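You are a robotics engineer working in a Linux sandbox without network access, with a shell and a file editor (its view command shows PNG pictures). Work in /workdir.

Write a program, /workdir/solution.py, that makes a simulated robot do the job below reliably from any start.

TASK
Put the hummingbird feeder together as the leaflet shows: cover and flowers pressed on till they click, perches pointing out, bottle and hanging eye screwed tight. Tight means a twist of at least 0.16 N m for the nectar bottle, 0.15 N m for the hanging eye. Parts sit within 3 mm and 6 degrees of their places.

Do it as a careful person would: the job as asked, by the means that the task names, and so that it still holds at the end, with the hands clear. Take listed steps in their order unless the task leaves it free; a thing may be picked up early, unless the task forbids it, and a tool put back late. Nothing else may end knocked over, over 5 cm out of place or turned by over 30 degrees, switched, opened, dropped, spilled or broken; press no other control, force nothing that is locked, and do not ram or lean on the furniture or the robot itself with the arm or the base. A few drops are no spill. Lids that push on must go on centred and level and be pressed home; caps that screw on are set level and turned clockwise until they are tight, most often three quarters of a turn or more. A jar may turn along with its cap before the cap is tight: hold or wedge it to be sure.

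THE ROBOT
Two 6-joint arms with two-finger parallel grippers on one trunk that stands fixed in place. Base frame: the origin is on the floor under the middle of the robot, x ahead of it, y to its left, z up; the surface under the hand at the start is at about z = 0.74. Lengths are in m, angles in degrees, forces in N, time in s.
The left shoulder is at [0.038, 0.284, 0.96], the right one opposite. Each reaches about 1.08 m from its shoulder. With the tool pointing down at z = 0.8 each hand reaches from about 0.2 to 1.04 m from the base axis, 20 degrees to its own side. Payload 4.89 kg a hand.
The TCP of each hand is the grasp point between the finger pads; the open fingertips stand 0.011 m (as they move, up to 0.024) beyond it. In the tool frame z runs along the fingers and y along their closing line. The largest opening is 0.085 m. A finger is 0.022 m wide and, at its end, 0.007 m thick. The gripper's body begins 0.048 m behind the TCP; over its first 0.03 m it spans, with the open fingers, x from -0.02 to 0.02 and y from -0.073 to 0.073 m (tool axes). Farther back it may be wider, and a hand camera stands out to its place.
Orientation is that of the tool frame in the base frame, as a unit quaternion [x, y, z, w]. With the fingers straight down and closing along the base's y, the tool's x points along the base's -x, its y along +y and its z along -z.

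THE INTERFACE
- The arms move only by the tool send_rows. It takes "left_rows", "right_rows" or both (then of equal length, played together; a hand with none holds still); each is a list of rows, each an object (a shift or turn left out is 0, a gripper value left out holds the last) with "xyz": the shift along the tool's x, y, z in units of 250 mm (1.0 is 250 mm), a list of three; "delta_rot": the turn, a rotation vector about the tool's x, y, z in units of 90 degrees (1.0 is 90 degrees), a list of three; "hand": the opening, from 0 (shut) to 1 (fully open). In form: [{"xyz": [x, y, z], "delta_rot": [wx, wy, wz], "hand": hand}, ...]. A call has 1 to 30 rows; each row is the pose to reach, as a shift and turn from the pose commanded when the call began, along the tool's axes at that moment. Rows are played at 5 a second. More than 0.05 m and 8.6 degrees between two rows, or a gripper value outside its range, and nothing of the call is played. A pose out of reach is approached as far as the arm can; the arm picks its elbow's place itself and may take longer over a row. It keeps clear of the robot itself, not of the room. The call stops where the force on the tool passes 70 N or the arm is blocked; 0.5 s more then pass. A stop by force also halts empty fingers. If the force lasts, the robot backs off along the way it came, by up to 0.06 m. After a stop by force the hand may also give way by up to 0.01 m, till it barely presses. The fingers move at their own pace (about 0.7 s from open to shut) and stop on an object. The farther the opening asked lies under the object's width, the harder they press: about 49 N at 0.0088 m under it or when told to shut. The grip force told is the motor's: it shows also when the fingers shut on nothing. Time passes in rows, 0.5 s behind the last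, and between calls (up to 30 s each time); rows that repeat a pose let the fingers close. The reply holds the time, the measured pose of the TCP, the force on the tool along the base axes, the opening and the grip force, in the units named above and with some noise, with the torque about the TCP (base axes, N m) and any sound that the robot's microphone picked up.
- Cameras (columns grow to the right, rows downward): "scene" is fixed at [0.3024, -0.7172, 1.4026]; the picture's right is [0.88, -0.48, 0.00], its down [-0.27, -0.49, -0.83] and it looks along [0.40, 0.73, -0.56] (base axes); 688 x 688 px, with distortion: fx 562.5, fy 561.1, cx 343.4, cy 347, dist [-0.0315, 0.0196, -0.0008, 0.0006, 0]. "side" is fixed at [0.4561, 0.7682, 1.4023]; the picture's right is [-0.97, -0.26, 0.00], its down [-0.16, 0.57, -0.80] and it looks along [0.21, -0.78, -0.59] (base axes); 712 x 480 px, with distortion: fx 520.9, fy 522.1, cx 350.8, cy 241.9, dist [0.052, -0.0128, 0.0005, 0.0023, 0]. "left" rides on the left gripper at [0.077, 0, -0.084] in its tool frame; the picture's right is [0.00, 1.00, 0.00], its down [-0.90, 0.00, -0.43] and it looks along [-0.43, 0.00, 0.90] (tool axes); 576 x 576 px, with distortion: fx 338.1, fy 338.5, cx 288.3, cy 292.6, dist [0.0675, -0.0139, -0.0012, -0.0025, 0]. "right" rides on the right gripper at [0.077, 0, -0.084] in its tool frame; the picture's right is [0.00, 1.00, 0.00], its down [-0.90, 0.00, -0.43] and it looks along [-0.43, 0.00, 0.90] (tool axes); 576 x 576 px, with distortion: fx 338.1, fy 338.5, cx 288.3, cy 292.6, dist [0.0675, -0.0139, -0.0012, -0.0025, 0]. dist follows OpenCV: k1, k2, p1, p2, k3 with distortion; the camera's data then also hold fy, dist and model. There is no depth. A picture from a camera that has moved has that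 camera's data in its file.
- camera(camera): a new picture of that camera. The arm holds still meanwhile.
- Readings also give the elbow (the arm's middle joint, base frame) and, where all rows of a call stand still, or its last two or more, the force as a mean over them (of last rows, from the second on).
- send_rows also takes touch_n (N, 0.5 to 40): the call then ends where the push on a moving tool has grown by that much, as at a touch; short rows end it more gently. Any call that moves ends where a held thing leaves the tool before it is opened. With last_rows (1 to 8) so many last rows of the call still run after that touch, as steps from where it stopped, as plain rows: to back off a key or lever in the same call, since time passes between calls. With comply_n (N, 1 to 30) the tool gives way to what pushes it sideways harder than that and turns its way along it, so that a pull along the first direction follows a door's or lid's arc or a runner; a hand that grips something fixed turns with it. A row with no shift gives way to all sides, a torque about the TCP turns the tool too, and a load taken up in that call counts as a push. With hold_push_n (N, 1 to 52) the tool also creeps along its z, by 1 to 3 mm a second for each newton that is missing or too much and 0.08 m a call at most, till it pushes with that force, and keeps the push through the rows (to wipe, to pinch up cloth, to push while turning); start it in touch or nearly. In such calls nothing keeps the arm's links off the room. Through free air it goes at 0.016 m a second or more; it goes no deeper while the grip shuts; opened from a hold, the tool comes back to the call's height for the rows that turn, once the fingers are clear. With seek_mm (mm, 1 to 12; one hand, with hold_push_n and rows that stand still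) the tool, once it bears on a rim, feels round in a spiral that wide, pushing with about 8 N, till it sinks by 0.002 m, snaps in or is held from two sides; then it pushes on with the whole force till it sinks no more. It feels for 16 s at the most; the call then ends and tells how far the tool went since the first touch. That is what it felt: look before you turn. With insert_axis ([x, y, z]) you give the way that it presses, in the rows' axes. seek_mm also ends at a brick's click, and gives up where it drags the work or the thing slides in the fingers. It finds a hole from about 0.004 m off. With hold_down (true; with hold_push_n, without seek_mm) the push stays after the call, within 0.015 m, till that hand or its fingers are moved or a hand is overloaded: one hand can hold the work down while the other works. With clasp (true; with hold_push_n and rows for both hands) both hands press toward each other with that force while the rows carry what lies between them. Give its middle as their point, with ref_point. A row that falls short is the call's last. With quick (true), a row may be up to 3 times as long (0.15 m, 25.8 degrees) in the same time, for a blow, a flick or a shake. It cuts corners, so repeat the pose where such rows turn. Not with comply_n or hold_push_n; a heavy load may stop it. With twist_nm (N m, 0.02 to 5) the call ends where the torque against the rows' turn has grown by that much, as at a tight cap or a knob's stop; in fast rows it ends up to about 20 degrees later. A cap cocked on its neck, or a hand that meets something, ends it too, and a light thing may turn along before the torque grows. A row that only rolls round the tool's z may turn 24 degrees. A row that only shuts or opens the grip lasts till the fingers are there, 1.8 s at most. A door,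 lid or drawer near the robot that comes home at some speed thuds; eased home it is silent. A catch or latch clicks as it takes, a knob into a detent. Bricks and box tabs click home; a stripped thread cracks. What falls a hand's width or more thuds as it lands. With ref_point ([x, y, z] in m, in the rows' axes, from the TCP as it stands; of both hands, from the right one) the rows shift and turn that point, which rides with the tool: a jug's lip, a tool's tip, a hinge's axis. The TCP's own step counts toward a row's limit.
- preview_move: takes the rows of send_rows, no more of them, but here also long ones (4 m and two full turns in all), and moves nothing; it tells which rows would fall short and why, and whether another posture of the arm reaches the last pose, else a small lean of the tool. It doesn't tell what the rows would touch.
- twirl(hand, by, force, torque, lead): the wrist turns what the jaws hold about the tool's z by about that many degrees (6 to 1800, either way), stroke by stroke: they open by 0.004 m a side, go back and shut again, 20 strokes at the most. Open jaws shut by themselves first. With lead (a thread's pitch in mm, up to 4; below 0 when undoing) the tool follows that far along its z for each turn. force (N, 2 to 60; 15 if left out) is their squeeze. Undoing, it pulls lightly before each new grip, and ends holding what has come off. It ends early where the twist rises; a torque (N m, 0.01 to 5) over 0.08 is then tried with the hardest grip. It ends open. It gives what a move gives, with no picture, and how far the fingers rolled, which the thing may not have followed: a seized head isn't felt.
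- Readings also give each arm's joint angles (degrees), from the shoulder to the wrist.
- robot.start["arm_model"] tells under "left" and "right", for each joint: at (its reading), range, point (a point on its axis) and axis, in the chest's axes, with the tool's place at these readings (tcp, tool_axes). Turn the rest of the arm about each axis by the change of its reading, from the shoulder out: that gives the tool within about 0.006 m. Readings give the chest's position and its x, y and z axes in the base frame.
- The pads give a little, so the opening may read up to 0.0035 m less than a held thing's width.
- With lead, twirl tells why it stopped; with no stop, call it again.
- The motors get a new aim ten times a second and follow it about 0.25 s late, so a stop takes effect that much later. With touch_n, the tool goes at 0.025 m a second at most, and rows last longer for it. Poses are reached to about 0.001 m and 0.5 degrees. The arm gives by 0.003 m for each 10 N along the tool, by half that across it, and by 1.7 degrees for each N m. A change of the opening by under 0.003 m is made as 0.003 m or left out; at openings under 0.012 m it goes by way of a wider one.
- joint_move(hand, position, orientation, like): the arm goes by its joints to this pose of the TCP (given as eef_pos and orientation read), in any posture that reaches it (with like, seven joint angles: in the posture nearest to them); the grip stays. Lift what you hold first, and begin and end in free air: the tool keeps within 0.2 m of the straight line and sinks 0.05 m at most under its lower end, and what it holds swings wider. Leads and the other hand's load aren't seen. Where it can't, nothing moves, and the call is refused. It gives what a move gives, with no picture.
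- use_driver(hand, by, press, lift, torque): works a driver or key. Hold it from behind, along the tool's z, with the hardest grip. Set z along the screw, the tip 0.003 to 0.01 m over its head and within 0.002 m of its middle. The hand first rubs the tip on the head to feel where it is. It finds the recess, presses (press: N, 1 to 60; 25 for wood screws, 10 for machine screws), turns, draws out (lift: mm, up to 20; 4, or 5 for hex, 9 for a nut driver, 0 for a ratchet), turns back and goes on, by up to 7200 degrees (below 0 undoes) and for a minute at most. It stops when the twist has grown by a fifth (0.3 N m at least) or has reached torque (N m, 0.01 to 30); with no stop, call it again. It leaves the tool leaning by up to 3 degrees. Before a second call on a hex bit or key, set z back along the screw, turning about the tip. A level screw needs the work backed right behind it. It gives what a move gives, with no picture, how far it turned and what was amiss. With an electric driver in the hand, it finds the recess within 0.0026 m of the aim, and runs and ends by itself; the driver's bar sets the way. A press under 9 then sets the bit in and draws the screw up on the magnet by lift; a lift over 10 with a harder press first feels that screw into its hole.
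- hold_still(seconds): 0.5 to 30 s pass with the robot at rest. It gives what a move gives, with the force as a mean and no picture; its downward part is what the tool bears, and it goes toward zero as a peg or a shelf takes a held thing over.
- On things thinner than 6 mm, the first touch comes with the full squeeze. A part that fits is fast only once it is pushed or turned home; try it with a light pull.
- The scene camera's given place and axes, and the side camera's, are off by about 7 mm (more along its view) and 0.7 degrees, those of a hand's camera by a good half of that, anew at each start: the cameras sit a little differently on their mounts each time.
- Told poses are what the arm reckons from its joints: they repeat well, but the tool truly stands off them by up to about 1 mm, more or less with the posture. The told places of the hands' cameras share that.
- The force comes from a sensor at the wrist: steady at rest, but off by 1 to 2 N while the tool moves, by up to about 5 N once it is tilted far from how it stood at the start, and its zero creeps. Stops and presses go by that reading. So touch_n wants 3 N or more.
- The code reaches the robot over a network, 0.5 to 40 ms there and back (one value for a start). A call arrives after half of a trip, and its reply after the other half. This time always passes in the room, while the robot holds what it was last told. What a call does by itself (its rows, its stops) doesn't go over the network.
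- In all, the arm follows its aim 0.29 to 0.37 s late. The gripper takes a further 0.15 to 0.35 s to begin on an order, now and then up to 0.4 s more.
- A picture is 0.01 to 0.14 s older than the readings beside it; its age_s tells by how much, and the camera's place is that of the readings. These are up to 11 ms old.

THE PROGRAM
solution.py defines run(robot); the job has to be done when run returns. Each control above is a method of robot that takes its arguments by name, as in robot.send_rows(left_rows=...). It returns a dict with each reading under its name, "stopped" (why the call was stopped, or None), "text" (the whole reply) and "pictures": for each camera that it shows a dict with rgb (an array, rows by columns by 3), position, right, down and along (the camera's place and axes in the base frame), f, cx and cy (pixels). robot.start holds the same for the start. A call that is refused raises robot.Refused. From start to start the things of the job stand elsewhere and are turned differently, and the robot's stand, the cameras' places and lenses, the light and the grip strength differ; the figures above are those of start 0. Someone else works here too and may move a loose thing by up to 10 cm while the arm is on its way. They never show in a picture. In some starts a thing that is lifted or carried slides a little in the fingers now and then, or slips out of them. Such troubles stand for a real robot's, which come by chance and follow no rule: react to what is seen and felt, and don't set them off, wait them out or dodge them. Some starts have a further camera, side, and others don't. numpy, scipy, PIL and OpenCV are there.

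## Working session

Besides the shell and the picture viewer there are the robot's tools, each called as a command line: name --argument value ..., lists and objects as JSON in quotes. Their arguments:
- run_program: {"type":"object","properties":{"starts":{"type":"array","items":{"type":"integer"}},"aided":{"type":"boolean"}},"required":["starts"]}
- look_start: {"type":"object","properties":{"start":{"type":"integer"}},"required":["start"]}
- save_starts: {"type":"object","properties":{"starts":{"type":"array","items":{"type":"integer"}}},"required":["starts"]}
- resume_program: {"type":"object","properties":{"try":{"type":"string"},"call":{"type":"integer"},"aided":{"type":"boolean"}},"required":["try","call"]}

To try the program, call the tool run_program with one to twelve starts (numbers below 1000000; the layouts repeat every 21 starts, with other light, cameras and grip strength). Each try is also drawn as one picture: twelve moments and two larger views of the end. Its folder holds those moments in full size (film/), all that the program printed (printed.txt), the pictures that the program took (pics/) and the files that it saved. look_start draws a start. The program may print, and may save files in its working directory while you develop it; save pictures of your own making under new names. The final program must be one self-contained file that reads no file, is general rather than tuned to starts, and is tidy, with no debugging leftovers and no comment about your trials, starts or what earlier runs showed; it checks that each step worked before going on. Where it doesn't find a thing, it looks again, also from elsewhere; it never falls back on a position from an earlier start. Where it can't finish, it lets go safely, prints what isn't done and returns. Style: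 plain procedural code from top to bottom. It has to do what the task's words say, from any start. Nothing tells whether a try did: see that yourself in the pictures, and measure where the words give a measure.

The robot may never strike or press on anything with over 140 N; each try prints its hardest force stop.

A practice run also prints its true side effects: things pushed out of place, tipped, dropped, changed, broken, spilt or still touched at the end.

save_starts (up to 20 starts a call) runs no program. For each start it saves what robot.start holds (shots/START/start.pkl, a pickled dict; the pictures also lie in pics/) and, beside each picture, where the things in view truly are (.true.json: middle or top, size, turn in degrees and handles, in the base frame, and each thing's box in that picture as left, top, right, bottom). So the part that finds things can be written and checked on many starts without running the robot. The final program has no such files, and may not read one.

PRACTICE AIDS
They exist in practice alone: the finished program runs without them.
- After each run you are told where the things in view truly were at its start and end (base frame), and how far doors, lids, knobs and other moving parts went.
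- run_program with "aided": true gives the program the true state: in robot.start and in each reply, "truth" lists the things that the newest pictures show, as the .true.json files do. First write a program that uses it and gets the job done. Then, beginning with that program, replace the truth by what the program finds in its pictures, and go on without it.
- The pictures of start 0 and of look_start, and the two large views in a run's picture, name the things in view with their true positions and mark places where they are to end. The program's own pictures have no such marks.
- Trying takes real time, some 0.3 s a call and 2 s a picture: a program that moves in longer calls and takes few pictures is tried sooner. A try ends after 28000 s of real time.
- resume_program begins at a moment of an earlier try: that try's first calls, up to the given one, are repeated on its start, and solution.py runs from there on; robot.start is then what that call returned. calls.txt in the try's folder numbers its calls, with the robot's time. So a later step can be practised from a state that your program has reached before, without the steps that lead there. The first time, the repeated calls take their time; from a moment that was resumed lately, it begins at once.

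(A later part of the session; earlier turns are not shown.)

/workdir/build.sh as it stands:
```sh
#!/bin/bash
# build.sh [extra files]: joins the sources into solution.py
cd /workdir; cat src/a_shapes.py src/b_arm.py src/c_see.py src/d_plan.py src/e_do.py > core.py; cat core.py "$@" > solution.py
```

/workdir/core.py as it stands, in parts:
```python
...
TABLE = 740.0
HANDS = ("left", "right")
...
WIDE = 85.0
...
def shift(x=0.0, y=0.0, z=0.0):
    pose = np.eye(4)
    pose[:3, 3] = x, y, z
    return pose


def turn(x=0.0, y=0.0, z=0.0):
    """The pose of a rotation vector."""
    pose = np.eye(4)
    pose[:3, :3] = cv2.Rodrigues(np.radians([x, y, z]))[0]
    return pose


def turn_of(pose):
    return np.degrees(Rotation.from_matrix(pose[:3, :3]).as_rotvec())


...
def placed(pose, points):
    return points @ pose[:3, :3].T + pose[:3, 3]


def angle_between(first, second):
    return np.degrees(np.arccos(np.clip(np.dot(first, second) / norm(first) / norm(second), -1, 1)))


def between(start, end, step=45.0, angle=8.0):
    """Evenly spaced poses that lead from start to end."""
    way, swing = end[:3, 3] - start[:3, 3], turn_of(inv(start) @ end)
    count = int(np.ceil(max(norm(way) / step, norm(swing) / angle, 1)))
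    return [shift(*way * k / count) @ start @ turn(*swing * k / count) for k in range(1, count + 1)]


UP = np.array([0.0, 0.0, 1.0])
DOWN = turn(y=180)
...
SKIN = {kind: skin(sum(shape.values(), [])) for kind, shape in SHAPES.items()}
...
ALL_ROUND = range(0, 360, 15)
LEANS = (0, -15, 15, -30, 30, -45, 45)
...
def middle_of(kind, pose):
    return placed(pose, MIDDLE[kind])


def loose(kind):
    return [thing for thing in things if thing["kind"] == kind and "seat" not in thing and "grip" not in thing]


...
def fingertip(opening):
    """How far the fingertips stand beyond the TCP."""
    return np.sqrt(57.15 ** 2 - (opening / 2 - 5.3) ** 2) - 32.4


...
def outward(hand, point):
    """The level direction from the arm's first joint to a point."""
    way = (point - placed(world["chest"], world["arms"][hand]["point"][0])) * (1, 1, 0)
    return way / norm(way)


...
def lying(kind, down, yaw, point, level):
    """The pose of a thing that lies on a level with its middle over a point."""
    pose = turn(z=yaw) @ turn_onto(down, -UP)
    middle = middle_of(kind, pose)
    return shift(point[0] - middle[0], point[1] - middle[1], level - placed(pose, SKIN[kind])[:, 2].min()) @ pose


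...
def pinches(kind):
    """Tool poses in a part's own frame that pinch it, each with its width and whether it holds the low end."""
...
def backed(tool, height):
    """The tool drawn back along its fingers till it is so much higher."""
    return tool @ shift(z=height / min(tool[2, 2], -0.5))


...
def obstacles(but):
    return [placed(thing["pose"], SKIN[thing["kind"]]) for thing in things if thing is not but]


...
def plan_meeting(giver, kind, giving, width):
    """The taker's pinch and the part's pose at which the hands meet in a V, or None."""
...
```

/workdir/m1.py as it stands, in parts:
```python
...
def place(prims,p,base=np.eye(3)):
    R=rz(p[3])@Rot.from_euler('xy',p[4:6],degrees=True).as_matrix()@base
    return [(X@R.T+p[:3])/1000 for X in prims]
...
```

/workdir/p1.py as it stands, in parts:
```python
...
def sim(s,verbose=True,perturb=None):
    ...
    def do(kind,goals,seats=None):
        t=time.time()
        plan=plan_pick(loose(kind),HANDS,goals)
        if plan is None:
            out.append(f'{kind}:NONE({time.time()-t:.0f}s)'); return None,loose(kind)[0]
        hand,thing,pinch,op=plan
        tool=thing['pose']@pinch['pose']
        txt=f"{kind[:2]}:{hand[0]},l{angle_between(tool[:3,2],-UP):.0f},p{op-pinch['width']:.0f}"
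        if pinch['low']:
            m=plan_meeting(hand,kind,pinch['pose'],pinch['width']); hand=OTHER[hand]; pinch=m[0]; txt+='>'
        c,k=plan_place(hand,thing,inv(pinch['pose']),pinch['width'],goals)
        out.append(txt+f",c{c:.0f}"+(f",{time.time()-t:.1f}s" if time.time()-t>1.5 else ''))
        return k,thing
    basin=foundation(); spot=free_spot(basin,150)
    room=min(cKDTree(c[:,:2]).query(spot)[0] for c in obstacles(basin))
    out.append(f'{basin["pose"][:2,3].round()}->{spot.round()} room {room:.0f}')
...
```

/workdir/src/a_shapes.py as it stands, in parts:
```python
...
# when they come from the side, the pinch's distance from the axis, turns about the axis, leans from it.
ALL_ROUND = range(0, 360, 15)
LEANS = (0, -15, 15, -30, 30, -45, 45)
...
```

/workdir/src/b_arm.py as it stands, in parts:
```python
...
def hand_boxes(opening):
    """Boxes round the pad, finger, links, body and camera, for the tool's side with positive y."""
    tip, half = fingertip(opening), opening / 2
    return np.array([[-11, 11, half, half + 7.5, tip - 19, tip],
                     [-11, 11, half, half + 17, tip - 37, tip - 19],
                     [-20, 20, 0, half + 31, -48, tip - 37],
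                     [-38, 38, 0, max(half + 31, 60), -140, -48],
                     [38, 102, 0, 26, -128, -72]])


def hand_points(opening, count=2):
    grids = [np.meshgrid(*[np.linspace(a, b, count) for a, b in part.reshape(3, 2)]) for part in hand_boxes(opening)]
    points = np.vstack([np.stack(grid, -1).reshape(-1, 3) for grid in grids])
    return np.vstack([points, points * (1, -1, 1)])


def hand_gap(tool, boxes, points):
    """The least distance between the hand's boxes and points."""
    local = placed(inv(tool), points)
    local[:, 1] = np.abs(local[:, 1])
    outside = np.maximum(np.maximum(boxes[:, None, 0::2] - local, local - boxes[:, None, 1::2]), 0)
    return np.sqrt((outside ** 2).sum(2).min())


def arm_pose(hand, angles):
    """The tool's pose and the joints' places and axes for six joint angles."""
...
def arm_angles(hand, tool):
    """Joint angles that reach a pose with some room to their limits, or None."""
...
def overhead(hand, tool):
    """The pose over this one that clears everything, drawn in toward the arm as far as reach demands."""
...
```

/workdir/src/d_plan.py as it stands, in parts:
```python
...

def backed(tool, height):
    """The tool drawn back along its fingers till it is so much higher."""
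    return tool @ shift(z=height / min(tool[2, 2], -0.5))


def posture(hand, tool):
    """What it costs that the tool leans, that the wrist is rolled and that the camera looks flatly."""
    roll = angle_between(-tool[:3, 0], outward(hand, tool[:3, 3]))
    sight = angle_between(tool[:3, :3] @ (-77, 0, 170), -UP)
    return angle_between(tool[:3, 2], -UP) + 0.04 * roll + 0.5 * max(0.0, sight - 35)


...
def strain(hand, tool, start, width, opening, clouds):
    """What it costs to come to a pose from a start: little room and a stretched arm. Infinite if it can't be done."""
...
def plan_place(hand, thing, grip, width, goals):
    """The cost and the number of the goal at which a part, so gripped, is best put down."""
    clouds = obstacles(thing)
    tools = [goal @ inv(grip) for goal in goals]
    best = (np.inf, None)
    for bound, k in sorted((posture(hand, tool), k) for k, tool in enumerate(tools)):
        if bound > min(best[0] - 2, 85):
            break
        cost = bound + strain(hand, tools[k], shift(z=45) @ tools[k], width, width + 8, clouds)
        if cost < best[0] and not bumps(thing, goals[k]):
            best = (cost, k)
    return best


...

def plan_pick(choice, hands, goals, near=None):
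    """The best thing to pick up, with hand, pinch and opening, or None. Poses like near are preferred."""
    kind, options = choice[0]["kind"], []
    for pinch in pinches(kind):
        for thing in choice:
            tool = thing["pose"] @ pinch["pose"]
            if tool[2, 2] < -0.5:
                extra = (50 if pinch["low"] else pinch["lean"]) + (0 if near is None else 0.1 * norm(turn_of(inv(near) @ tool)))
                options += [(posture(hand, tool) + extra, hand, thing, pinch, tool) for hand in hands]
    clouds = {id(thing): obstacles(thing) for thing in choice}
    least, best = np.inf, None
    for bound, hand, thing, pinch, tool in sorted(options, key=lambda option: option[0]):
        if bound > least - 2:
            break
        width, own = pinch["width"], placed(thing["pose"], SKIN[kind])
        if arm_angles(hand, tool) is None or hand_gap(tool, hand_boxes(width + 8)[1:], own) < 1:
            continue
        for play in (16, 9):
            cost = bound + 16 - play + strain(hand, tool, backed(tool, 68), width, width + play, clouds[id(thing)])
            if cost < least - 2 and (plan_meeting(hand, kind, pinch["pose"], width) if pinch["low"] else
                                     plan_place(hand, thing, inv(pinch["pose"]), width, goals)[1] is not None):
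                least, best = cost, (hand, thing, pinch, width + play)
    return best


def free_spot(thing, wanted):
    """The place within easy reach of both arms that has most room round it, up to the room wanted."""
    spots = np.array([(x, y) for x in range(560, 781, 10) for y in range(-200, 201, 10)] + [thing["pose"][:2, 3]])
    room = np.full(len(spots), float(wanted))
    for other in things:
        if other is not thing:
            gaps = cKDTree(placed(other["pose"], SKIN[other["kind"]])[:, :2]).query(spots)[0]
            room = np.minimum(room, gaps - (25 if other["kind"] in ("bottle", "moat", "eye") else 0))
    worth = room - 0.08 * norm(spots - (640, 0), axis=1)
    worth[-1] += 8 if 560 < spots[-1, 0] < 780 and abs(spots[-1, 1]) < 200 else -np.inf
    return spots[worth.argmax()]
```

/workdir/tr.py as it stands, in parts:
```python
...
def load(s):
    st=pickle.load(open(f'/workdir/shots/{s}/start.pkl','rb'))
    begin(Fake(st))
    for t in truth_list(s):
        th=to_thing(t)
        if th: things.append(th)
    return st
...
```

```bash
cd /workdir && python3 - <<'EOF'
import re
p='src/b_arm.py'; s=open(p).read()
s=s.replace("[-20, 20, 0, half + 31, -48, tip - 37]","[-20, 20, max(half - 11, 0), half + 31, -48, tip - 37]")
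open(p,'w').write(s)
EOF
./build.sh; cat > p2.py <<'EOF'
import sys
from tr import *
from collections import Counter
def why(hand, tool, start, width, opening, clouds):
    if placed(tool, np.vstack([hand_points(width), hand_points(opening)]))[:, 2].min() < TABLE + 0.8: return 'table'
    boxes=np.vstack([hand_boxes(opening), hand_boxes(width)[:1]])
    way = between(tool, start, 18.0)
    for i,points in enumerate(clouds):
        if min(hand_gap(pose, boxes, points) for pose in [tool] + way)<1.2: return f'hit{i}'
    points = np.vstack(clouds)
    for pose in (shift(z=25) @ tool, tool, start):
        angles = arm_angles(hand, pose)
        if angles is None: return 'ik'
        joints = np.vstack([arm_pose(hand, angles)[1][2:], placed(pose, 150 * -UP)])
        links = np.vstack([np.linspace(a, b, 7) for a, b in zip(joints, joints[1:])])
        if links[:, 2].min() < TABLE + 75 or cKDTree(links).query(points, distance_upper_bound=72)[0].min() < 72: return 'link'
    top, angles = overhead(hand, start)
    if angles is None: return 'over'
    if any(hand_gap(pose, boxes, points) < 8 for pose in between(start, top, 30.0)): return 'overhit'
    return 'ok'
def study(s,kind,idx=0):
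    load(s); th=loose(kind)[idx]; print(s,kind,middle_of(kind,th['pose']).round(),th['pose'][:3,2].round(2))
    cl=obstacles(th); c=Counter()
    for pinch in pinches(kind):
        tool=th['pose']@pinch['pose']
        if tool[2,2]<-0.5:
            for hand in HANDS:
                w=pinch['width']
                if arm_angles(hand,tool) is None: r='ik0'
                elif hand_gap(tool, hand_boxes(w + 8)[1:], placed(th['pose'],SKIN[kind])) < 1: r='self'
                else:
                    r=why(hand,tool,backed(tool,68),w,w+9,cl)
                    if r=='ok' and pinch['low']: r='ok meet' if plan_meeting(hand,kind,pinch['pose'],w) else 'nomeet'
                c[hand[0],pinch['low'],r]+=1
    print('   ',dict(c))
if __name__=='__main__':
    for s in range(21): study(s,'bottle')
    for s in (10,17,19): study(s,'eye')
EOF
python3 p2.py
```

```text
0 bottle [ 897. -245.  768.] [ 0.37 -0.93  0.  ]
    {('l', True, 'ik0'): 69, ('r', True, 'ok meet'): 16, ('r', True, 'ik'): 4, ('r', True, 'ik0'): 28, ('l', True, 'table'): 4, ('r', True, 'table'): 17, ('r', True, 'self'): 8}
1 bottle [710. -35. 768.] [-0.48 -0.87  0.  ]
    {('l', True, 'ok meet'): 24, ('r', True, 'ik'): 2, ('r', True, 'ik0'): 11, ('l', True, 'table'): 19, ('l', True, 'ik0'): 20, ('r', True, 'table'): 26, ('r', True, 'ok meet'): 20, ('l', True, 'self'): 10, ('r', True, 'self'): 14}
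2 bottle [ 999. -170.  768.] [ 1.   -0.09  0.  ]
    {('l', True, 'ik0'): 73, ('r', True, 'ok meet'): 5, ('r', True, 'ik0'): 53, ('r', True, 'table'): 11, ('r', True, 'hit13'): 4}
3 bottle [ 604. -281.  768.] [0.98 0.17 0.  ]
    {('l', True, 'ok meet'): 16, ('r', True, 'ok meet'): 17, ('r', True, 'ik'): 1, ('l', True, 'table'): 18, ('r', True, 'table'): 32, ('l', True, 'ik0'): 29, ('r', True, 'ik0'): 11, ('l', True, 'ik'): 4, ('l', True, 'self'): 6, ('r', True, 'self'): 12}
4 bottle [ 784. -276.  768.] [ 1.   -0.05  0.  ]
    {('l', True, 'ok meet'): 6, ('r', True, 'ik0'): 23, ('l', True, 'table'): 12, ('l', True, 'ik0'): 55, ('r', True, 'table'): 27, ('r', True, 'ok meet'): 13, ('r', True, 'self'): 10}
5 bottle [ 787. -445.  768.] [-0.12  0.99  0.  ]
    {('l', True, 'ik0'): 71, ('r', True, 'ok meet'): 24, ('r', True, 'table'): 27, ('r', True, 'ik0'): 6, ('r', True, 'self'): 14}
6 bottle [842.  69. 768.] [ 0.16 -0.99  0.  ]
    {('l', True, 'ok meet'): 20, ('r', True, 'ik0'): 40, ('l', True, 'table'): 19, ('l', True, 'ik0'): 26, ('r', True, 'table'): 17, ('r', True, 'ok meet'): 8, ('l', True, 'ik'): 2, ('r', True, 'self'): 8, ('l', True, 'self'): 6}
7 bottle [1010.  -61.  768.] [-0.74 -0.67  0.  ]
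    {('l', True, 'ik0'): 73, ('r', True, 'ik0'): 65, ('r', True, 'self'): 8}
8 bottle [ 955. -197.  778.] [ 0.74 -0.67  0.  ]
    {('l', True, 'ik0'): 73, ('r', True, 'ok meet'): 22, ('r', True, 'ik0'): 36, ('r', True, 'table'): 5, ('r', True, 'hit8'): 4, ('r', True, 'ik'): 2, ('r', True, 'self'): 4}
9 bottle [ 700. -202.  768.] [ 0.81 -0.59  0.  ]
    {('l', True, 'ik0'): 48, ('r', True, 'ok meet'): 24, ('r', True, 'table'): 35, ('l', True, 'table'): 16, ('r', True, 'self'): 13, ('r', True, 'ik0'): 1, ('l', True, 'ok meet'): 9}
10 bottle [ 784. -337.  768.] [-0.68 -0.73  0.  ]
    {('l', True, 'ik0'): 66, ('r', True, 'ok meet'): 22, ('r', True, 'ik'): 2, ('r', True, 'ik0'): 8, ('r', True, 'table'): 27, ('l', True, 'table'): 7, ('r', True, 'self'): 14}
11 bottle [ 923. -220.  768.] [ 0.16 -0.99  0.  ]
    {('l', True, 'ik0'): 71, ('r', True, 'ik'): 2, ('r', True, 'ik0'): 32, ('l', True, 'table'): 2, ('r', True, 'table'): 17, ('r', True, 'ok meet'): 14, ('r', True, 'self'): 8}
12 bottle [ 939. -236.  768.] [ 0.95 -0.31  0.  ]
    {('l', True, 'ik0'): 73, ('r', True, 'ok meet'): 12, ('r', True, 'hit13'): 4, ('r', True, 'table'): 21, ('r', True, 'ik0'): 36}
13 bottle [ 958. -338.  768.] [ 0.05 -1.    0.  ]
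    {('l', True, 'ik0'): 73, ('r', True, 'ik0'): 34, ('r', True, 'table'): 17, ('r', True, 'ok meet'): 12, ('r', True, 'ik'): 2, ('r', True, 'self'): 8}
14 bottle [994. -29. 768.] [0.89 0.45 0.  ]
    {('l', True, 'ik0'): 61, ('r', True, 'ok meet'): 5, ('l', True, 'table'): 12, ('r', True, 'table'): 6, ('r', True, 'ik0'): 62}
15 bottle [ 897. -219.  772.] [-0.39  0.92  0.  ]
    {('l', True, 'ik0'): 71, ('r', True, 'ik'): 2, ('r', True, 'ok meet'): 18, ('r', True, 'table'): 13, ('r', True, 'ik0'): 28, ('r', True, 'self'): 10}
16 bottle [ 834. -220.  768.] [-0.28  0.96  0.  ]
    {('l', True, 'ik0'): 59, ('r', True, 'ok meet'): 24, ('r', True, 'table'): 17, ('r', True, 'ik0'): 20, ('l', True, 'table'): 4, ('l', True, 'self'): 8, ('r', True, 'self'): 10}
17 bottle [ 858. -101.  768.] [-0.45  0.89  0.  ]
    {('l', True, 'ik0'): 47, ('r', True, 'ok meet'): 16, ('r', True, 'table'): 18, ('r', True, 'ik0'): 29, ('l', True, 'table'): 10, ('l', True, 'ok meet'): 4, ('l', True, 'self'): 12, ('r', True, 'self'): 10}
18 bottle [973. -24. 768.] [ 0.99 -0.12  0.  ]
    {('l', True, 'ok meet'): 5, ('r', True, 'ok meet'): 8, ('l', True, 'table'): 8, ('r', True, 'ik0'): 54, ('l', True, 'ik0'): 60, ('r', True, 'table'): 11}
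19 bottle [ 863. -426.  768.] [-0.52  0.86  0.  ]
    {('l', True, 'ik0'): 73, ('r', True, 'ik'): 4, ('r', True, 'ok meet'): 18, ('r', True, 'table'): 20, ('r', True, 'ik0'): 17, ('r', True, 'self'): 14}
20 bottle [ 631. -269.  768.] [0.98 0.19 0.  ]
    {('l', True, 'ok meet'): 16, ('r', True, 'ik0'): 13, ('r', True, 'ik'): 1, ('l', True, 'table'): 18, ('r', True, 'table'): 32, ('l', True, 'ik0'): 31, ('l', True, 'ik'): 2, ('r', True, 'ok meet'): 15, ('l', True, 'self'): 6, ('r', True, 'self'): 12}
10 eye [960. 123. 747.] [ 0.75  0.65 -0.14]
    {('l', True, 'ik0'): 60, ('r', True, 'ik0'): 92, ('l', True, 'table'): 42, ('r', True, 'table'): 10}
17 eye [1055. -228.  747.] [-0.4  -0.9  -0.14]
    {('l', True, 'ik0'): 102, ('r', True, 'ik0'): 84, ('r', True, 'table'): 18}
19 eye [1010.  -87.  747.] [-0.99 -0.02 -0.14]
    {('l', True, 'ik0'): 102, ('r', True, 'ik0'): 88, ('r', True, 'table'): 13, ('r', True, 'hit0'): 1}
```

```bash
cd /workdir && python3 - <<'EOF'
p='src/d_plan.py'; s=open(p).read()
s=s.replace('''def backed(tool, height):''','''def rough_pinches(thing):
    """Pinches from above that hold a thing as it lies, well enough to carry it to a better place."""
    kind, found = thing["kind"], []
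    points, middle = placed(thing["pose"], SKIN[kind]), middle_of(kind, thing["pose"])
    floor = max(points[:, 2].min() + 2, points[:, 2].max() - 40)
    for yaw in ALL_ROUND:
        for lean in LEANS:
            for offset in (0, -9, 9):
                frame = shift(*middle[:2], floor + 11 * abs(np.sin(np.radians(lean)))) @ turn(z=yaw) @ shift(x=offset)
                frame = frame @ turn(y=lean) @ DOWN
                local = placed(inv(frame), points)
                local = local[(np.abs(local[:, 0]) < 13) & (local[:, 2] < 2)]
                if len(local) and np.ptp(local[:, 1]) < WIDE - 16:
                    low, high = local[:, 1].min(), local[:, 1].max()
                    spots = np.array([local[np.abs(local[:, 1] - side) < 0.7].mean(0) for side in (low, high)])
                    skew = angle_between(spots[1] - spots[0], (0, 1, 0))
                    if skew < 15 and np.abs(spots[:, 0]).max() < 8 and spots[:, 2].max() < -2:
                        pose = inv(thing["pose"]) @ frame @ shift(0, (low + high) / 2, -fingertip(high - low))
                        found.append({"pose": pose, "width": high - low, "low": False, "lean": 2 * skew + abs(offset)})
    return found


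def backed(tool, height):''')
old=s[s.index('def plan_pick'):s.index('def free_spot')]
new='''def plan_pick(choice, hands, goals, near=None):
    """The best thing to pick up, with hand, pinch and opening, or None. Poses like near are preferred.

    The pinch lets the thing be put at one of the goals; with no goals, it only has to hold.
    """
    kind, options = choice[0]["kind"], []
    for thing in choice:
        for pinch in pinches(kind) if goals else rough_pinches(thing):
            tool = thing["pose"] @ pinch["pose"]
            if tool[2, 2] < -0.5:
                extra = (50 if pinch["low"] else pinch["lean"]) + (0 if near is None else 0.1 * norm(turn_of(inv(near) @ tool)))
                options += [(posture(hand, tool) + extra, hand, thing, pinch, tool) for hand in hands]
    clouds = {id(thing): obstacles(thing) for thing in choice}
    least, best, dead_ends = np.inf, None, []
    for bound, hand, thing, pinch, tool in sorted(options, key=lambda option: option[0]):
        if bound > least - 2:
            break
        width, own = pinch["width"], placed(thing["pose"], SKIN[kind])
        if (hand, id(pinch)) in dead_ends or arm_angles(hand, tool) is None or hand_gap(tool, hand_boxes(width + 8)[1:], own) < 1:
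            continue
        cost, play = min((bound + 16 - play + strain(hand, tool, backed(tool, 68), width, width + play, clouds[id(thing)]), play)
                         for play in (16, 9))
        if cost < least - 2:
            if not goals or (plan_meeting(hand, kind, pinch["pose"], width) if pinch["low"] else
                             plan_place(hand, thing, inv(pinch["pose"]), width, goals)[1] is not None):
                least, best = cost, (hand, thing, pinch, width + play)
    return best


'''
new=new.replace('''    least, best, dead_ends = np.inf, None, []''','''    least, best = np.inf, None''').replace('(hand, id(pinch)) in dead_ends or ','')
s=s.replace(old,new)
s=s.replace("if bound > min(best[0] - 2, 85):","if bound > min(best[0] - 12, 85):")
open(p,'w').write(s)
p='p1.py'; s=open(p).read()
s=s.replace('''        if plan is None:
            out.append(f'{kind}:NONE({time.time()-t:.0f}s)'); return None,loose(kind)[0]
''','''        if plan is None:
            rough=plan_pick(loose(kind),HANDS,None)
            if rough:
                hand,thing,pinch,op=rough; tool=thing['pose']@pinch['pose']; sp=free_spot(thing,110)
                gs=[lying(kind,-thing['pose'][2,:3],yaw,sp,TABLE+2) for yaw in ALL_ROUND]
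                c,k=plan_place(hand,thing,inv(pinch['pose']),pinch['width'],gs)
                out.append(f"[fetch {kind} {middle_of(kind,thing['pose']).round()} l{angle_between(tool[:3,2],-UP):.0f} w{pinch['width']:.0f} q{pinch['lean']:.0f} -> {sp} {k}]")
                if k is not None:
                    thing['pose']=shift(z=-2)@gs[k]; plan=plan_pick(loose(kind),HANDS,goals)
        if plan is None:
            out.append(f'{kind}:NONE({time.time()-t:.0f}s)'); return None,loose(kind)[0]
''')
open(p,'w').write(s)
EOF
./build.sh; (timeout 550 python3 p1.py 0 1 2 3 4 5 6 7 8 9 10 > /tmp/a.txt 2>&1 & timeout 550 python3 p1.py 11 12 13 14 15 16 17 18 19 20 > /tmp/b.txt 2>&1; wait); cat /tmp/a.txt /tmp/b.txt | sed 's/,p16//g; s/,l0//g'
```

```text
0 OK [715. -27.]->[560. -10.] room 142 ba:r,c0 co:l,c13 fl:r,c11 fl:l,c12 fl:r,c11 fl:r,c12 pe:l,c39 pe:l,c38 pe:l,c40 pe:r,c38 bo:r>,c0 mo:l,c0,1.8s ey:r,l7>,c3
1 OK [874. -23.]->[560. 150.] room 151 ba:r,c0 co:l,c13 fl:r,c11 fl:r,c11 fl:r,c11 fl:r,l30,c43,1.9s pe:l,c35 pe:r,c38 pe:l,c41 pe:l,c43 bo:r>,c0 mo:r,c0 ey:r,l7>,c3
2 OK [878. -37.]->[ 560. -170.] room 151 ba:r,c0 co:l,c14 fl:r,c11 fl:r,c11 fl:r,c11 fl:r,c11 pe:l,c37 pe:l,c37 pe:l,c38 pe:l,c41 bo:r,l15>,c0 mo:r,c0 ey:r,l7>,c3
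3 OK [919. -15.]->[560. -70.] room 151 ba:r,c0,1.9s co:l,c13 fl:l,c11 fl:l,c11 fl:l,c11 fl:r,c11 pe:l,c38 pe:l,c40 pe:l,c37 pe:l,c42 bo:r>,c0 mo:r,c0 ey:r,l7>,c3
4 OK [698.  33.]->[630.  20.] room 150 ba:r,c0 co:l,c12 fl:r,c11 fl:r,c12 fl:l,c11,2.0s fl:r,l15,c29 pe:l,c38 pe:l,c40 pe:l,c41 pe:l,c36 bo:r>,c0 mo:r,c0 ey:r,l7>,c3
5 OK [959. -31.]->[560. -10.] room 140 ba:r,l15,c18,2.3s co:l,c12 fl:l,c11 fl:r,c11 fl:r,c11 fl:r,l15,c29 pe:l,c39 pe:r,c39 pe:l,c38 pe:l,c39 bo:r>,c0 mo:r,c0 ey:r,l7>,c3
6 FAIL [849. -67.]->[590. 110.] room 151 ba:r,c0 co:l,c13 fl:l,c11 fl:r,c12 fl:r,c11,1.8s fl:r,l15,c29 pe:l,c37 pe:l,c39 pe:l,l15,c48 perch:NONE(1s) bo:l>,c0 mo:r,c0 ey:r,l7>,c3
7 FAIL [767. -68.]->[ 560. -190.] room 151 ba:r,c0 co:l,c14 fl:r,c11 fl:l,c11 fl:r,c11 fl:l,l30,c43,2.7s pe:r,c38 pe:r,c36 pe:l,c37 pe:l,l15,c48 bottle:NONE(2s) mo:r,c0 ey:r,l7>,c3
8 OK [950. -55.]->[560. 200.] room 152 ba:r,c0 co:l,c12 fl:r,c11 fl:r,c11 fl:r,c11 fl:r,l15,c29 pe:r,c37 pe:r,c39 pe:r,c36 pe:l,c42 bo:r,l15>,c0 mo:r,c0 ey:r,l7>,c3
9 OK [906. -55.]->[560.  30.] room 94 ba:r,c0 co:l,c13 fl:l,c11 fl:r,c11 fl:r,c11 fl:r,c11 pe:l,c38 pe:l,c39 pe:r,c39 pe:l,c43 bo:l>,c0 mo:r,c0 ey:r,l7>,c3
10 OK [764.  47.]->[560. -30.] room 137 ba:r,c0 co:l,c12 fl:l,c11 fl:l,c12 fl:r,c11 fl:l,l15,c29 pe:l,c38 pe:l,c37 pe:l,c38 pe:l,c42 bo:r>,c0 mo:r,c0 [fetch eye [960. 123. 747.] l15 w46 q1 -> [770.  40.] 11] ey:r,l7>,c3,2.4s
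11 OK [745.  49.]->[730. 110.] room 123 ba:l,c0 co:l,c12 fl:r,c12 fl:r,c11 fl:l,l15,c29,1.8s fl:r,l13>,c11 pe:r,c40 pe:l,c38 pe:l,c39 pe:l,c40 bo:r>,c0 mo:r,c1 ey:r,l7>,c3
12 OK [791. -21.]->[750.  30.] room 153 ba:r,c0 co:l,c13 fl:r,c11 fl:r,c11 fl:l,c11 fl:l,c11 pe:l,c37 pe:l,c38 pe:l,c39 pe:l,c44 bo:r>,c0 mo:l,l30,c41,2.2s ey:r,l7>,c3
13 OK [880.  18.]->[ 560. -180.] room 175 ba:l,c0 co:l,c13 fl:r,c11 fl:r,c11 fl:r,c11 [fetch flower [ 940. -414.  750.] l0 w22 q11 -> [560.  50.] 23] fl:l,l11,c52,3.3s pe:l,c38 pe:l,c38 pe:l,c40 pe:l,l15,c46 bo:r>,c0 mo:r,c0 ey:r,l7>,c3
14 OK [827.   3.]->[560. 130.] room 149 ba:r,c0 co:l,l15,c30 fl:l,c11 fl:r,c11 fl:r,c11 fl:r,c11,1.5s pe:l,c38 pe:l,c37 pe:l,c39 pe:l,c43 bo:r,l30>,c0 mo:l,c0 ey:r,l8>,c3
15 OK [909.   2.]->[ 560. -150.] room 155 ba:l,c0 co:l,c14 fl:l,c11 fl:r,c11 fl:l,c11 fl:l,c11 pe:r,c39 pe:l,c36 pe:l,c39 pe:r,c39 bo:r>,c0 mo:r,l15,c18 ey:r,l7>,c3
16 FAIL [ 854. -108.]->[610.  40.] room 176 ba:r,c0 co:l,c13 fl:r,c11 fl:r,c11 fl:r,c12 fl:r,l30,c42,2.2s pe:l,c36 pe:l,c37 pe:l,l30,c55 perch:NONE(1s) bo:r>,c0 mo:r,c0 ey:r,l7>,c3
17 OK [613.  13.]->[610. -30.] room 156 ba:r,c0 co:l,c13 fl:r,c11 fl:r,c11 fl:r,c11 fl:r,l15,c29 pe:r,c36 pe:l,c38 pe:l,c39 pe:l,c44 bo:r>,c0 mo:r,c0 [fetch eye [1055. -228.  747.] l30 w29 q12 -> [690. 140.] 15] ey:l,l7>,c3,3.5s
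18 OK [801.  63.]->[780. 120.] room 109 ba:r,c5 co:l,c13 fl:r,c11 fl:r,c15 fl:l,l15,c29,18.6s fl:r,l15,c29 pe:l,c38 pe:r,c42 pe:l,c40 pe:l,c43 bo:r,l21>,c0 mo:l,c0 ey:r,l7>,c3
19 OK [860. -94.]->[760. -10.] room 131 ba:r,c0 co:l,l15,c31 fl:r,c11 fl:r,c11 fl:r,c11,2.7s fl:r,l15,c29 pe:r,c37 pe:l,c39 pe:r,c40 pe:l,c37 bo:r>,c0 mo:r,c0 [fetch eye [1010.  -87.  747.] l30 w29 q1 -> [600.  90.] 9] ey:r,l7>,c3,3.4s
20 OK [860. -96.]->[610.  60.] room 151 ba:r,c0 co:l,c12 fl:r,c11 fl:r,c11 fl:r,c12 fl:r,l30,c43,2.4s pe:l,c36 pe:l,c38 pe:l,c40 pe:l,c40 bo:r>,c0 mo:r,l30,c40,1.5s ey:r,l7>,c3
```

```bash
cd /workdir && cat > p3.py <<'EOF'
from p2 import *
for s,kind in ((6,'perch'),(16,'perch'),(7,'bottle')):
    load(s)
    for i,th in enumerate(loose(kind)):
        study(s,kind,i); th=loose(kind)[i]; c=Counter()
        for pinch in rough_pinches(th):
            tool=th['pose']@pinch['pose'];w=pinch['width']
            for hand in HANDS:
                if arm_angles(hand,tool) is None: r='ik0'
                elif hand_gap(tool, hand_boxes(w + 8)[1:], placed(th['pose'],SKIN[kind])) < 1: r='self'
                else: r=why(hand,tool,backed(tool,68),w,w+9,obstacles(th))
                c[hand[0],r]+=1
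        print('    rough',dict(c))
EOF
python3 p3.py; python3 - <<'EOF'
from tr import *
load(0)
for lean in (0,15,30,45):
    row=[]
    for y in (0,-150,-300,-450):
        best=0
        for x in range(800,1300,5):
            p=np.array([x,y,760.])
            ok=any(arm_angles('right',shift(*p)@turn(*lean*np.cross(outward('right',p),UP))@turn(z=yaw)@DOWN) is not None for yaw in (0,))
            if ok: best=x
        row.append(best)
    print(lean,row)
EOF
```

```text
6 perch [635. -56. 754.] [0. 0. 1.]
    {('l', False, 'ok'): 26, ('r', False, 'ok'): 28, ('l', False, 'ik0'): 2}
    rough {('l', 'ok'): 12, ('r', 'ok'): 12}
6 perch [991.  -9. 754.] [0. 0. 1.]
    {('l', False, 'ik0'): 26, ('r', False, 'ik0'): 26, ('l', False, 'ok'): 1, ('r', False, 'ok'): 1, ('l', False, 'hit10'): 1, ('r', False, 'hit10'): 1}
    rough {}
6 perch [944. 120. 754.] [0. 0. 1.]
    {('l', False, 'ik'): 4, ('r', False, 'ik0'): 26, ('l', False, 'ik0'): 12, ('l', False, 'ok'): 10, ('l', False, 'hit10'): 2, ('r', False, 'hit10'): 2}
    rough {('l', 'ik0'): 2, ('r', 'ik0'): 12, ('l', 'ok'): 6, ('l', 'hit10'): 4}
6 perch [728. 218. 754.] [0. 0. 1.]
    {('l', False, 'ok'): 26, ('r', False, 'ok'): 14, ('r', False, 'ik0'): 12, ('l', False, 'ik'): 2, ('r', False, 'ik'): 2}
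    rough {}
16 perch [ 977. -126.  754.] [0. 0. 1.]
    {('l', False, 'ik0'): 28, ('r', False, 'ik0'): 22, ('r', False, 'ok'): 5, ('r', False, 'hit10'): 1}
    rough {}
16 perch [629. 301. 754.] [0. 0. 1.]
    {('l', False, 'ok'): 28, ('r', False, 'ik0'): 16, ('r', False, 'ok'): 12}
    rough {('l', 'ok'): 8, ('r', 'ik0'): 8}
16 perch [820. 199. 754.] [0. 0. 1.]
    {('l', False, 'ok'): 19, ('r', False, 'ik0'): 20, ('l', False, 'ik0'): 8, ('l', False, 'ik'): 1, ('r', False, 'ok'): 8}
    rough {('l', 'ik0'): 6, ('r', 'ik0'): 4, ('r', 'ok'): 8, ('l', 'ok'): 6}
16 perch [1068.  249.  754.] [0. 0. 1.]
    {('l', False, 'ik0'): 24, ('r', False, 'ik0'): 28, ('l', False, 'ok'): 4}
    rough {('l', 'ik0'): 4, ('r', 'ik0'): 10, ('l', 'ok'): 6}
7 bottle [1010.  -61.  768.] [-0.74 -0.67  0.  ]
    {('l', True, 'ik0'): 73, ('r', True, 'ik0'): 65, ('r', True, 'self'): 8}
    rough {('l', 'ik0'): 12, ('r', 'ik0'): 12}
0 [875, 935, 970, 975]
15 [940, 1000, 1030, 1035]
30 [995, 1045, 1075, 1085]
45 [1025, 1080, 1105, 1110]
```

```bash
cd /workdir && python3 - <<'EOF'
p='src/d_plan.py'; s=open(p).read()
old=s[s.index('def rough_pinches'):s.index('def backed')]
new='''def rough_pinches(thing):
    """Pinches from above that hold a thing as it lies, well enough to carry it to a better place."""
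    kind, found = thing["kind"], []
    points, middle = placed(thing["pose"], SKIN[kind]), middle_of(kind, thing["pose"])
    floor = max(points[:, 2].min() + 2, points[:, 2].max() - 40)
    heading = max(thing["pose"][:2, 0], thing["pose"][:2, 2], key=norm)
    for yaw in np.degrees(np.arctan2(heading[1], heading[0])) + ALL_ROUND:
        for lean in LEANS + (-55, 55):
            for offset in range(-36, 37, 9):
                frame = shift(*middle[:2], floor + 11 * abs(np.sin(np.radians(lean)))) @ turn(z=yaw) @ shift(x=offset)
                frame = frame @ turn(y=lean) @ DOWN
                local = placed(inv(frame), points)
                local = local[(np.abs(local[:, 0]) < 13) & (local[:, 2] < 2)]
                if len(local) and 3 < np.ptp(local[:, 1]) < WIDE - 16:
                    low, high = local[:, 1].min(), local[:, 1].max()
                    spots = np.array([local[np.abs(local[:, 1] - side) < 0.7].mean(0) for side in (low, high)])
                    skew = angle_between(spots[1] - spots[0], (0, 1, 0))
                    if skew < 15 and np.abs(spots[:, 0]).max() < 8 and spots[:, 2].max() < -2:
                        pose = inv(thing["pose"]) @ frame @ shift(0, (low + high) / 2, -fingertip(high - low))
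                        found.append({"pose": pose, "width": high - low, "low": False, "lean": 30 + skew + abs(offset) / 2})
    return found


'''
s=s.replace(old,new)
s=s.replace("for pinch in pinches(kind) if goals else rough_pinches(thing):","for pinch in pinches(kind) + ([] if goals else rough_pinches(thing)):")
open(p,'w').write(s)
p='src/a_shapes.py'; s=open(p).read()
s=s.replace("ALL_ROUND = range(0, 360, 15)","ALL_ROUND = np.arange(0, 360, 15)")
open(p,'w').write(s)
EOF
./build.sh; (timeout 550 python3 p1.py 6 7 10 > /tmp/a.txt 2>&1 & timeout 550 python3 p1.py 13 16 17 19 > /tmp/b.txt 2>&1; wait); cat /tmp/a.txt /tmp/b.txt | sed 's/,p16//g; s/,l0//g'
```

```text
6 OK [849. -67.]->[590. 110.] room 151 ba:r,c0 co:l,c13 fl:l,c11 fl:r,c12 fl:r,c11,1.8s fl:r,l15,c29 pe:l,c37 pe:l,c39 pe:l,l15,c48 [fetch perch [991.  -9. 754.] l30 w12 q30 -> [670. -60.] 16] pe:r,c40 bo:l>,c0 mo:r,c0 ey:r,l7>,c3
7 OK [767. -68.]->[ 560. -190.] room 151 ba:r,c0 co:l,c14 fl:r,c11 fl:l,c11 fl:r,c11 fl:l,l30,c43,2.7s pe:r,c38 pe:r,c36 pe:l,c37 pe:l,l15,c48 [fetch bottle [1010.  -61.  768.] l30 w56 q34 -> [640.   0.] 2] bo:r>,c0,3.0s mo:r,c0 ey:r,l7>,c3
10 OK [764.  47.]->[560. -30.] room 137 ba:r,c0 co:l,c12 fl:l,c11 fl:l,c12 fl:r,c11 fl:l,l15,c29 pe:l,c38 pe:l,c37 pe:l,c38 pe:l,c42 bo:r>,c0 mo:r,c0 [fetch eye [960. 123. 747.] l15 w46 q32 -> [770.  40.] 11] ey:r,l7>,c3,2.5s
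13 OK [880.  18.]->[ 560. -180.] room 175 ba:l,c0 co:l,c13 fl:r,c11 fl:r,c11 fl:r,c11 [fetch flower [ 940. -414.  750.] l0 w22 q32 -> [560.  50.] 23] fl:l,l11,c52,2.6s pe:l,c38 pe:l,c38 pe:l,c40 pe:l,l15,c46 bo:r>,c0 mo:r,c0 ey:r,l7>,c3
16 OK [ 854. -108.]->[610.  40.] room 176 ba:r,c0 co:l,c13 fl:r,c11 fl:r,c11 fl:r,c12 fl:r,l30,c42,2.2s pe:l,c36 pe:l,c37 pe:l,l30,c55 [fetch perch [ 977. -126.  754.] l15 w12 q15 -> [ 570. -150.] 8] pe:l,c41,1.5s bo:r>,c0 mo:r,c0 ey:r,l7>,c3
17 OK [613.  13.]->[610. -30.] room 156 ba:r,c0 co:l,c13 fl:r,c11 fl:r,c11 fl:r,c11 fl:r,l15,c29 pe:r,c36 pe:l,c38 pe:l,c39 pe:l,c44 bo:r>,c0 mo:r,c0 [fetch eye [1055. -228.  747.] l45 w29 q34 -> [690. 140.] 16] ey:l,l7>,c3,3.1s
19 OK [860. -94.]->[760. -10.] room 131 ba:r,c0 co:l,l15,c31 fl:r,c11 fl:r,c11 fl:r,c11,2.3s fl:r,l15,c29 pe:r,c37 pe:l,c39 pe:r,c40 pe:l,c37 bo:r>,c0 mo:r,c0 [fetch eye [1010.  -87.  747.] l30 w29 q30 -> [600.  90.] 21] ey:r,l7>,c3,4.1s
```

```bash
cd /workdir && df -h /workdir | tail -1; ls runs/017_start0 runs/017_start0/pics | head -30; head -5 runs/017_start0/calls.txt; cat runs/017_start0/pics/$(ls runs/017_start0/pics | grep json | sed -n 8p)
```

```text
/dev/vda        252G  1.8G   80G   3% /
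runs/017_start0:
calls.txt
film
film.png
log.pkl
pics
printed.txt
solution.py

runs/017_start0/pics:
361_side.json
361_side.png
365_side.json
365_side.png
366_left.json
366_left.png
370_left.json
370_left.png
371_side.json
371_side.png
376_right.json
376_right.png
380_right.json
380_right.png
381_right.json
381_right.png
386_right.json
386_right.png
388_left.json
388_left.png
1 1.7 s send_rows
2 4.5 s send_rows
3 7.3 s send_rows
4 8.2 s send_rows
5 9.8 s send_rows
{"position": [0.7822, -0.228, 0.9515], "right": [-0.7659, 0.6429, 0.0004], "down": [0.5821, 0.6931, 0.4252], "along": [0.2731, 0.3259, -0.9052], "f": 338.1, "cx": 288.3, "cy": 292.6, "fy": 338.5, "dist": [0.0675, -0.0139, -0.0012, -0.0025, 0], "model": "radial", "age_s": 0.1}
```

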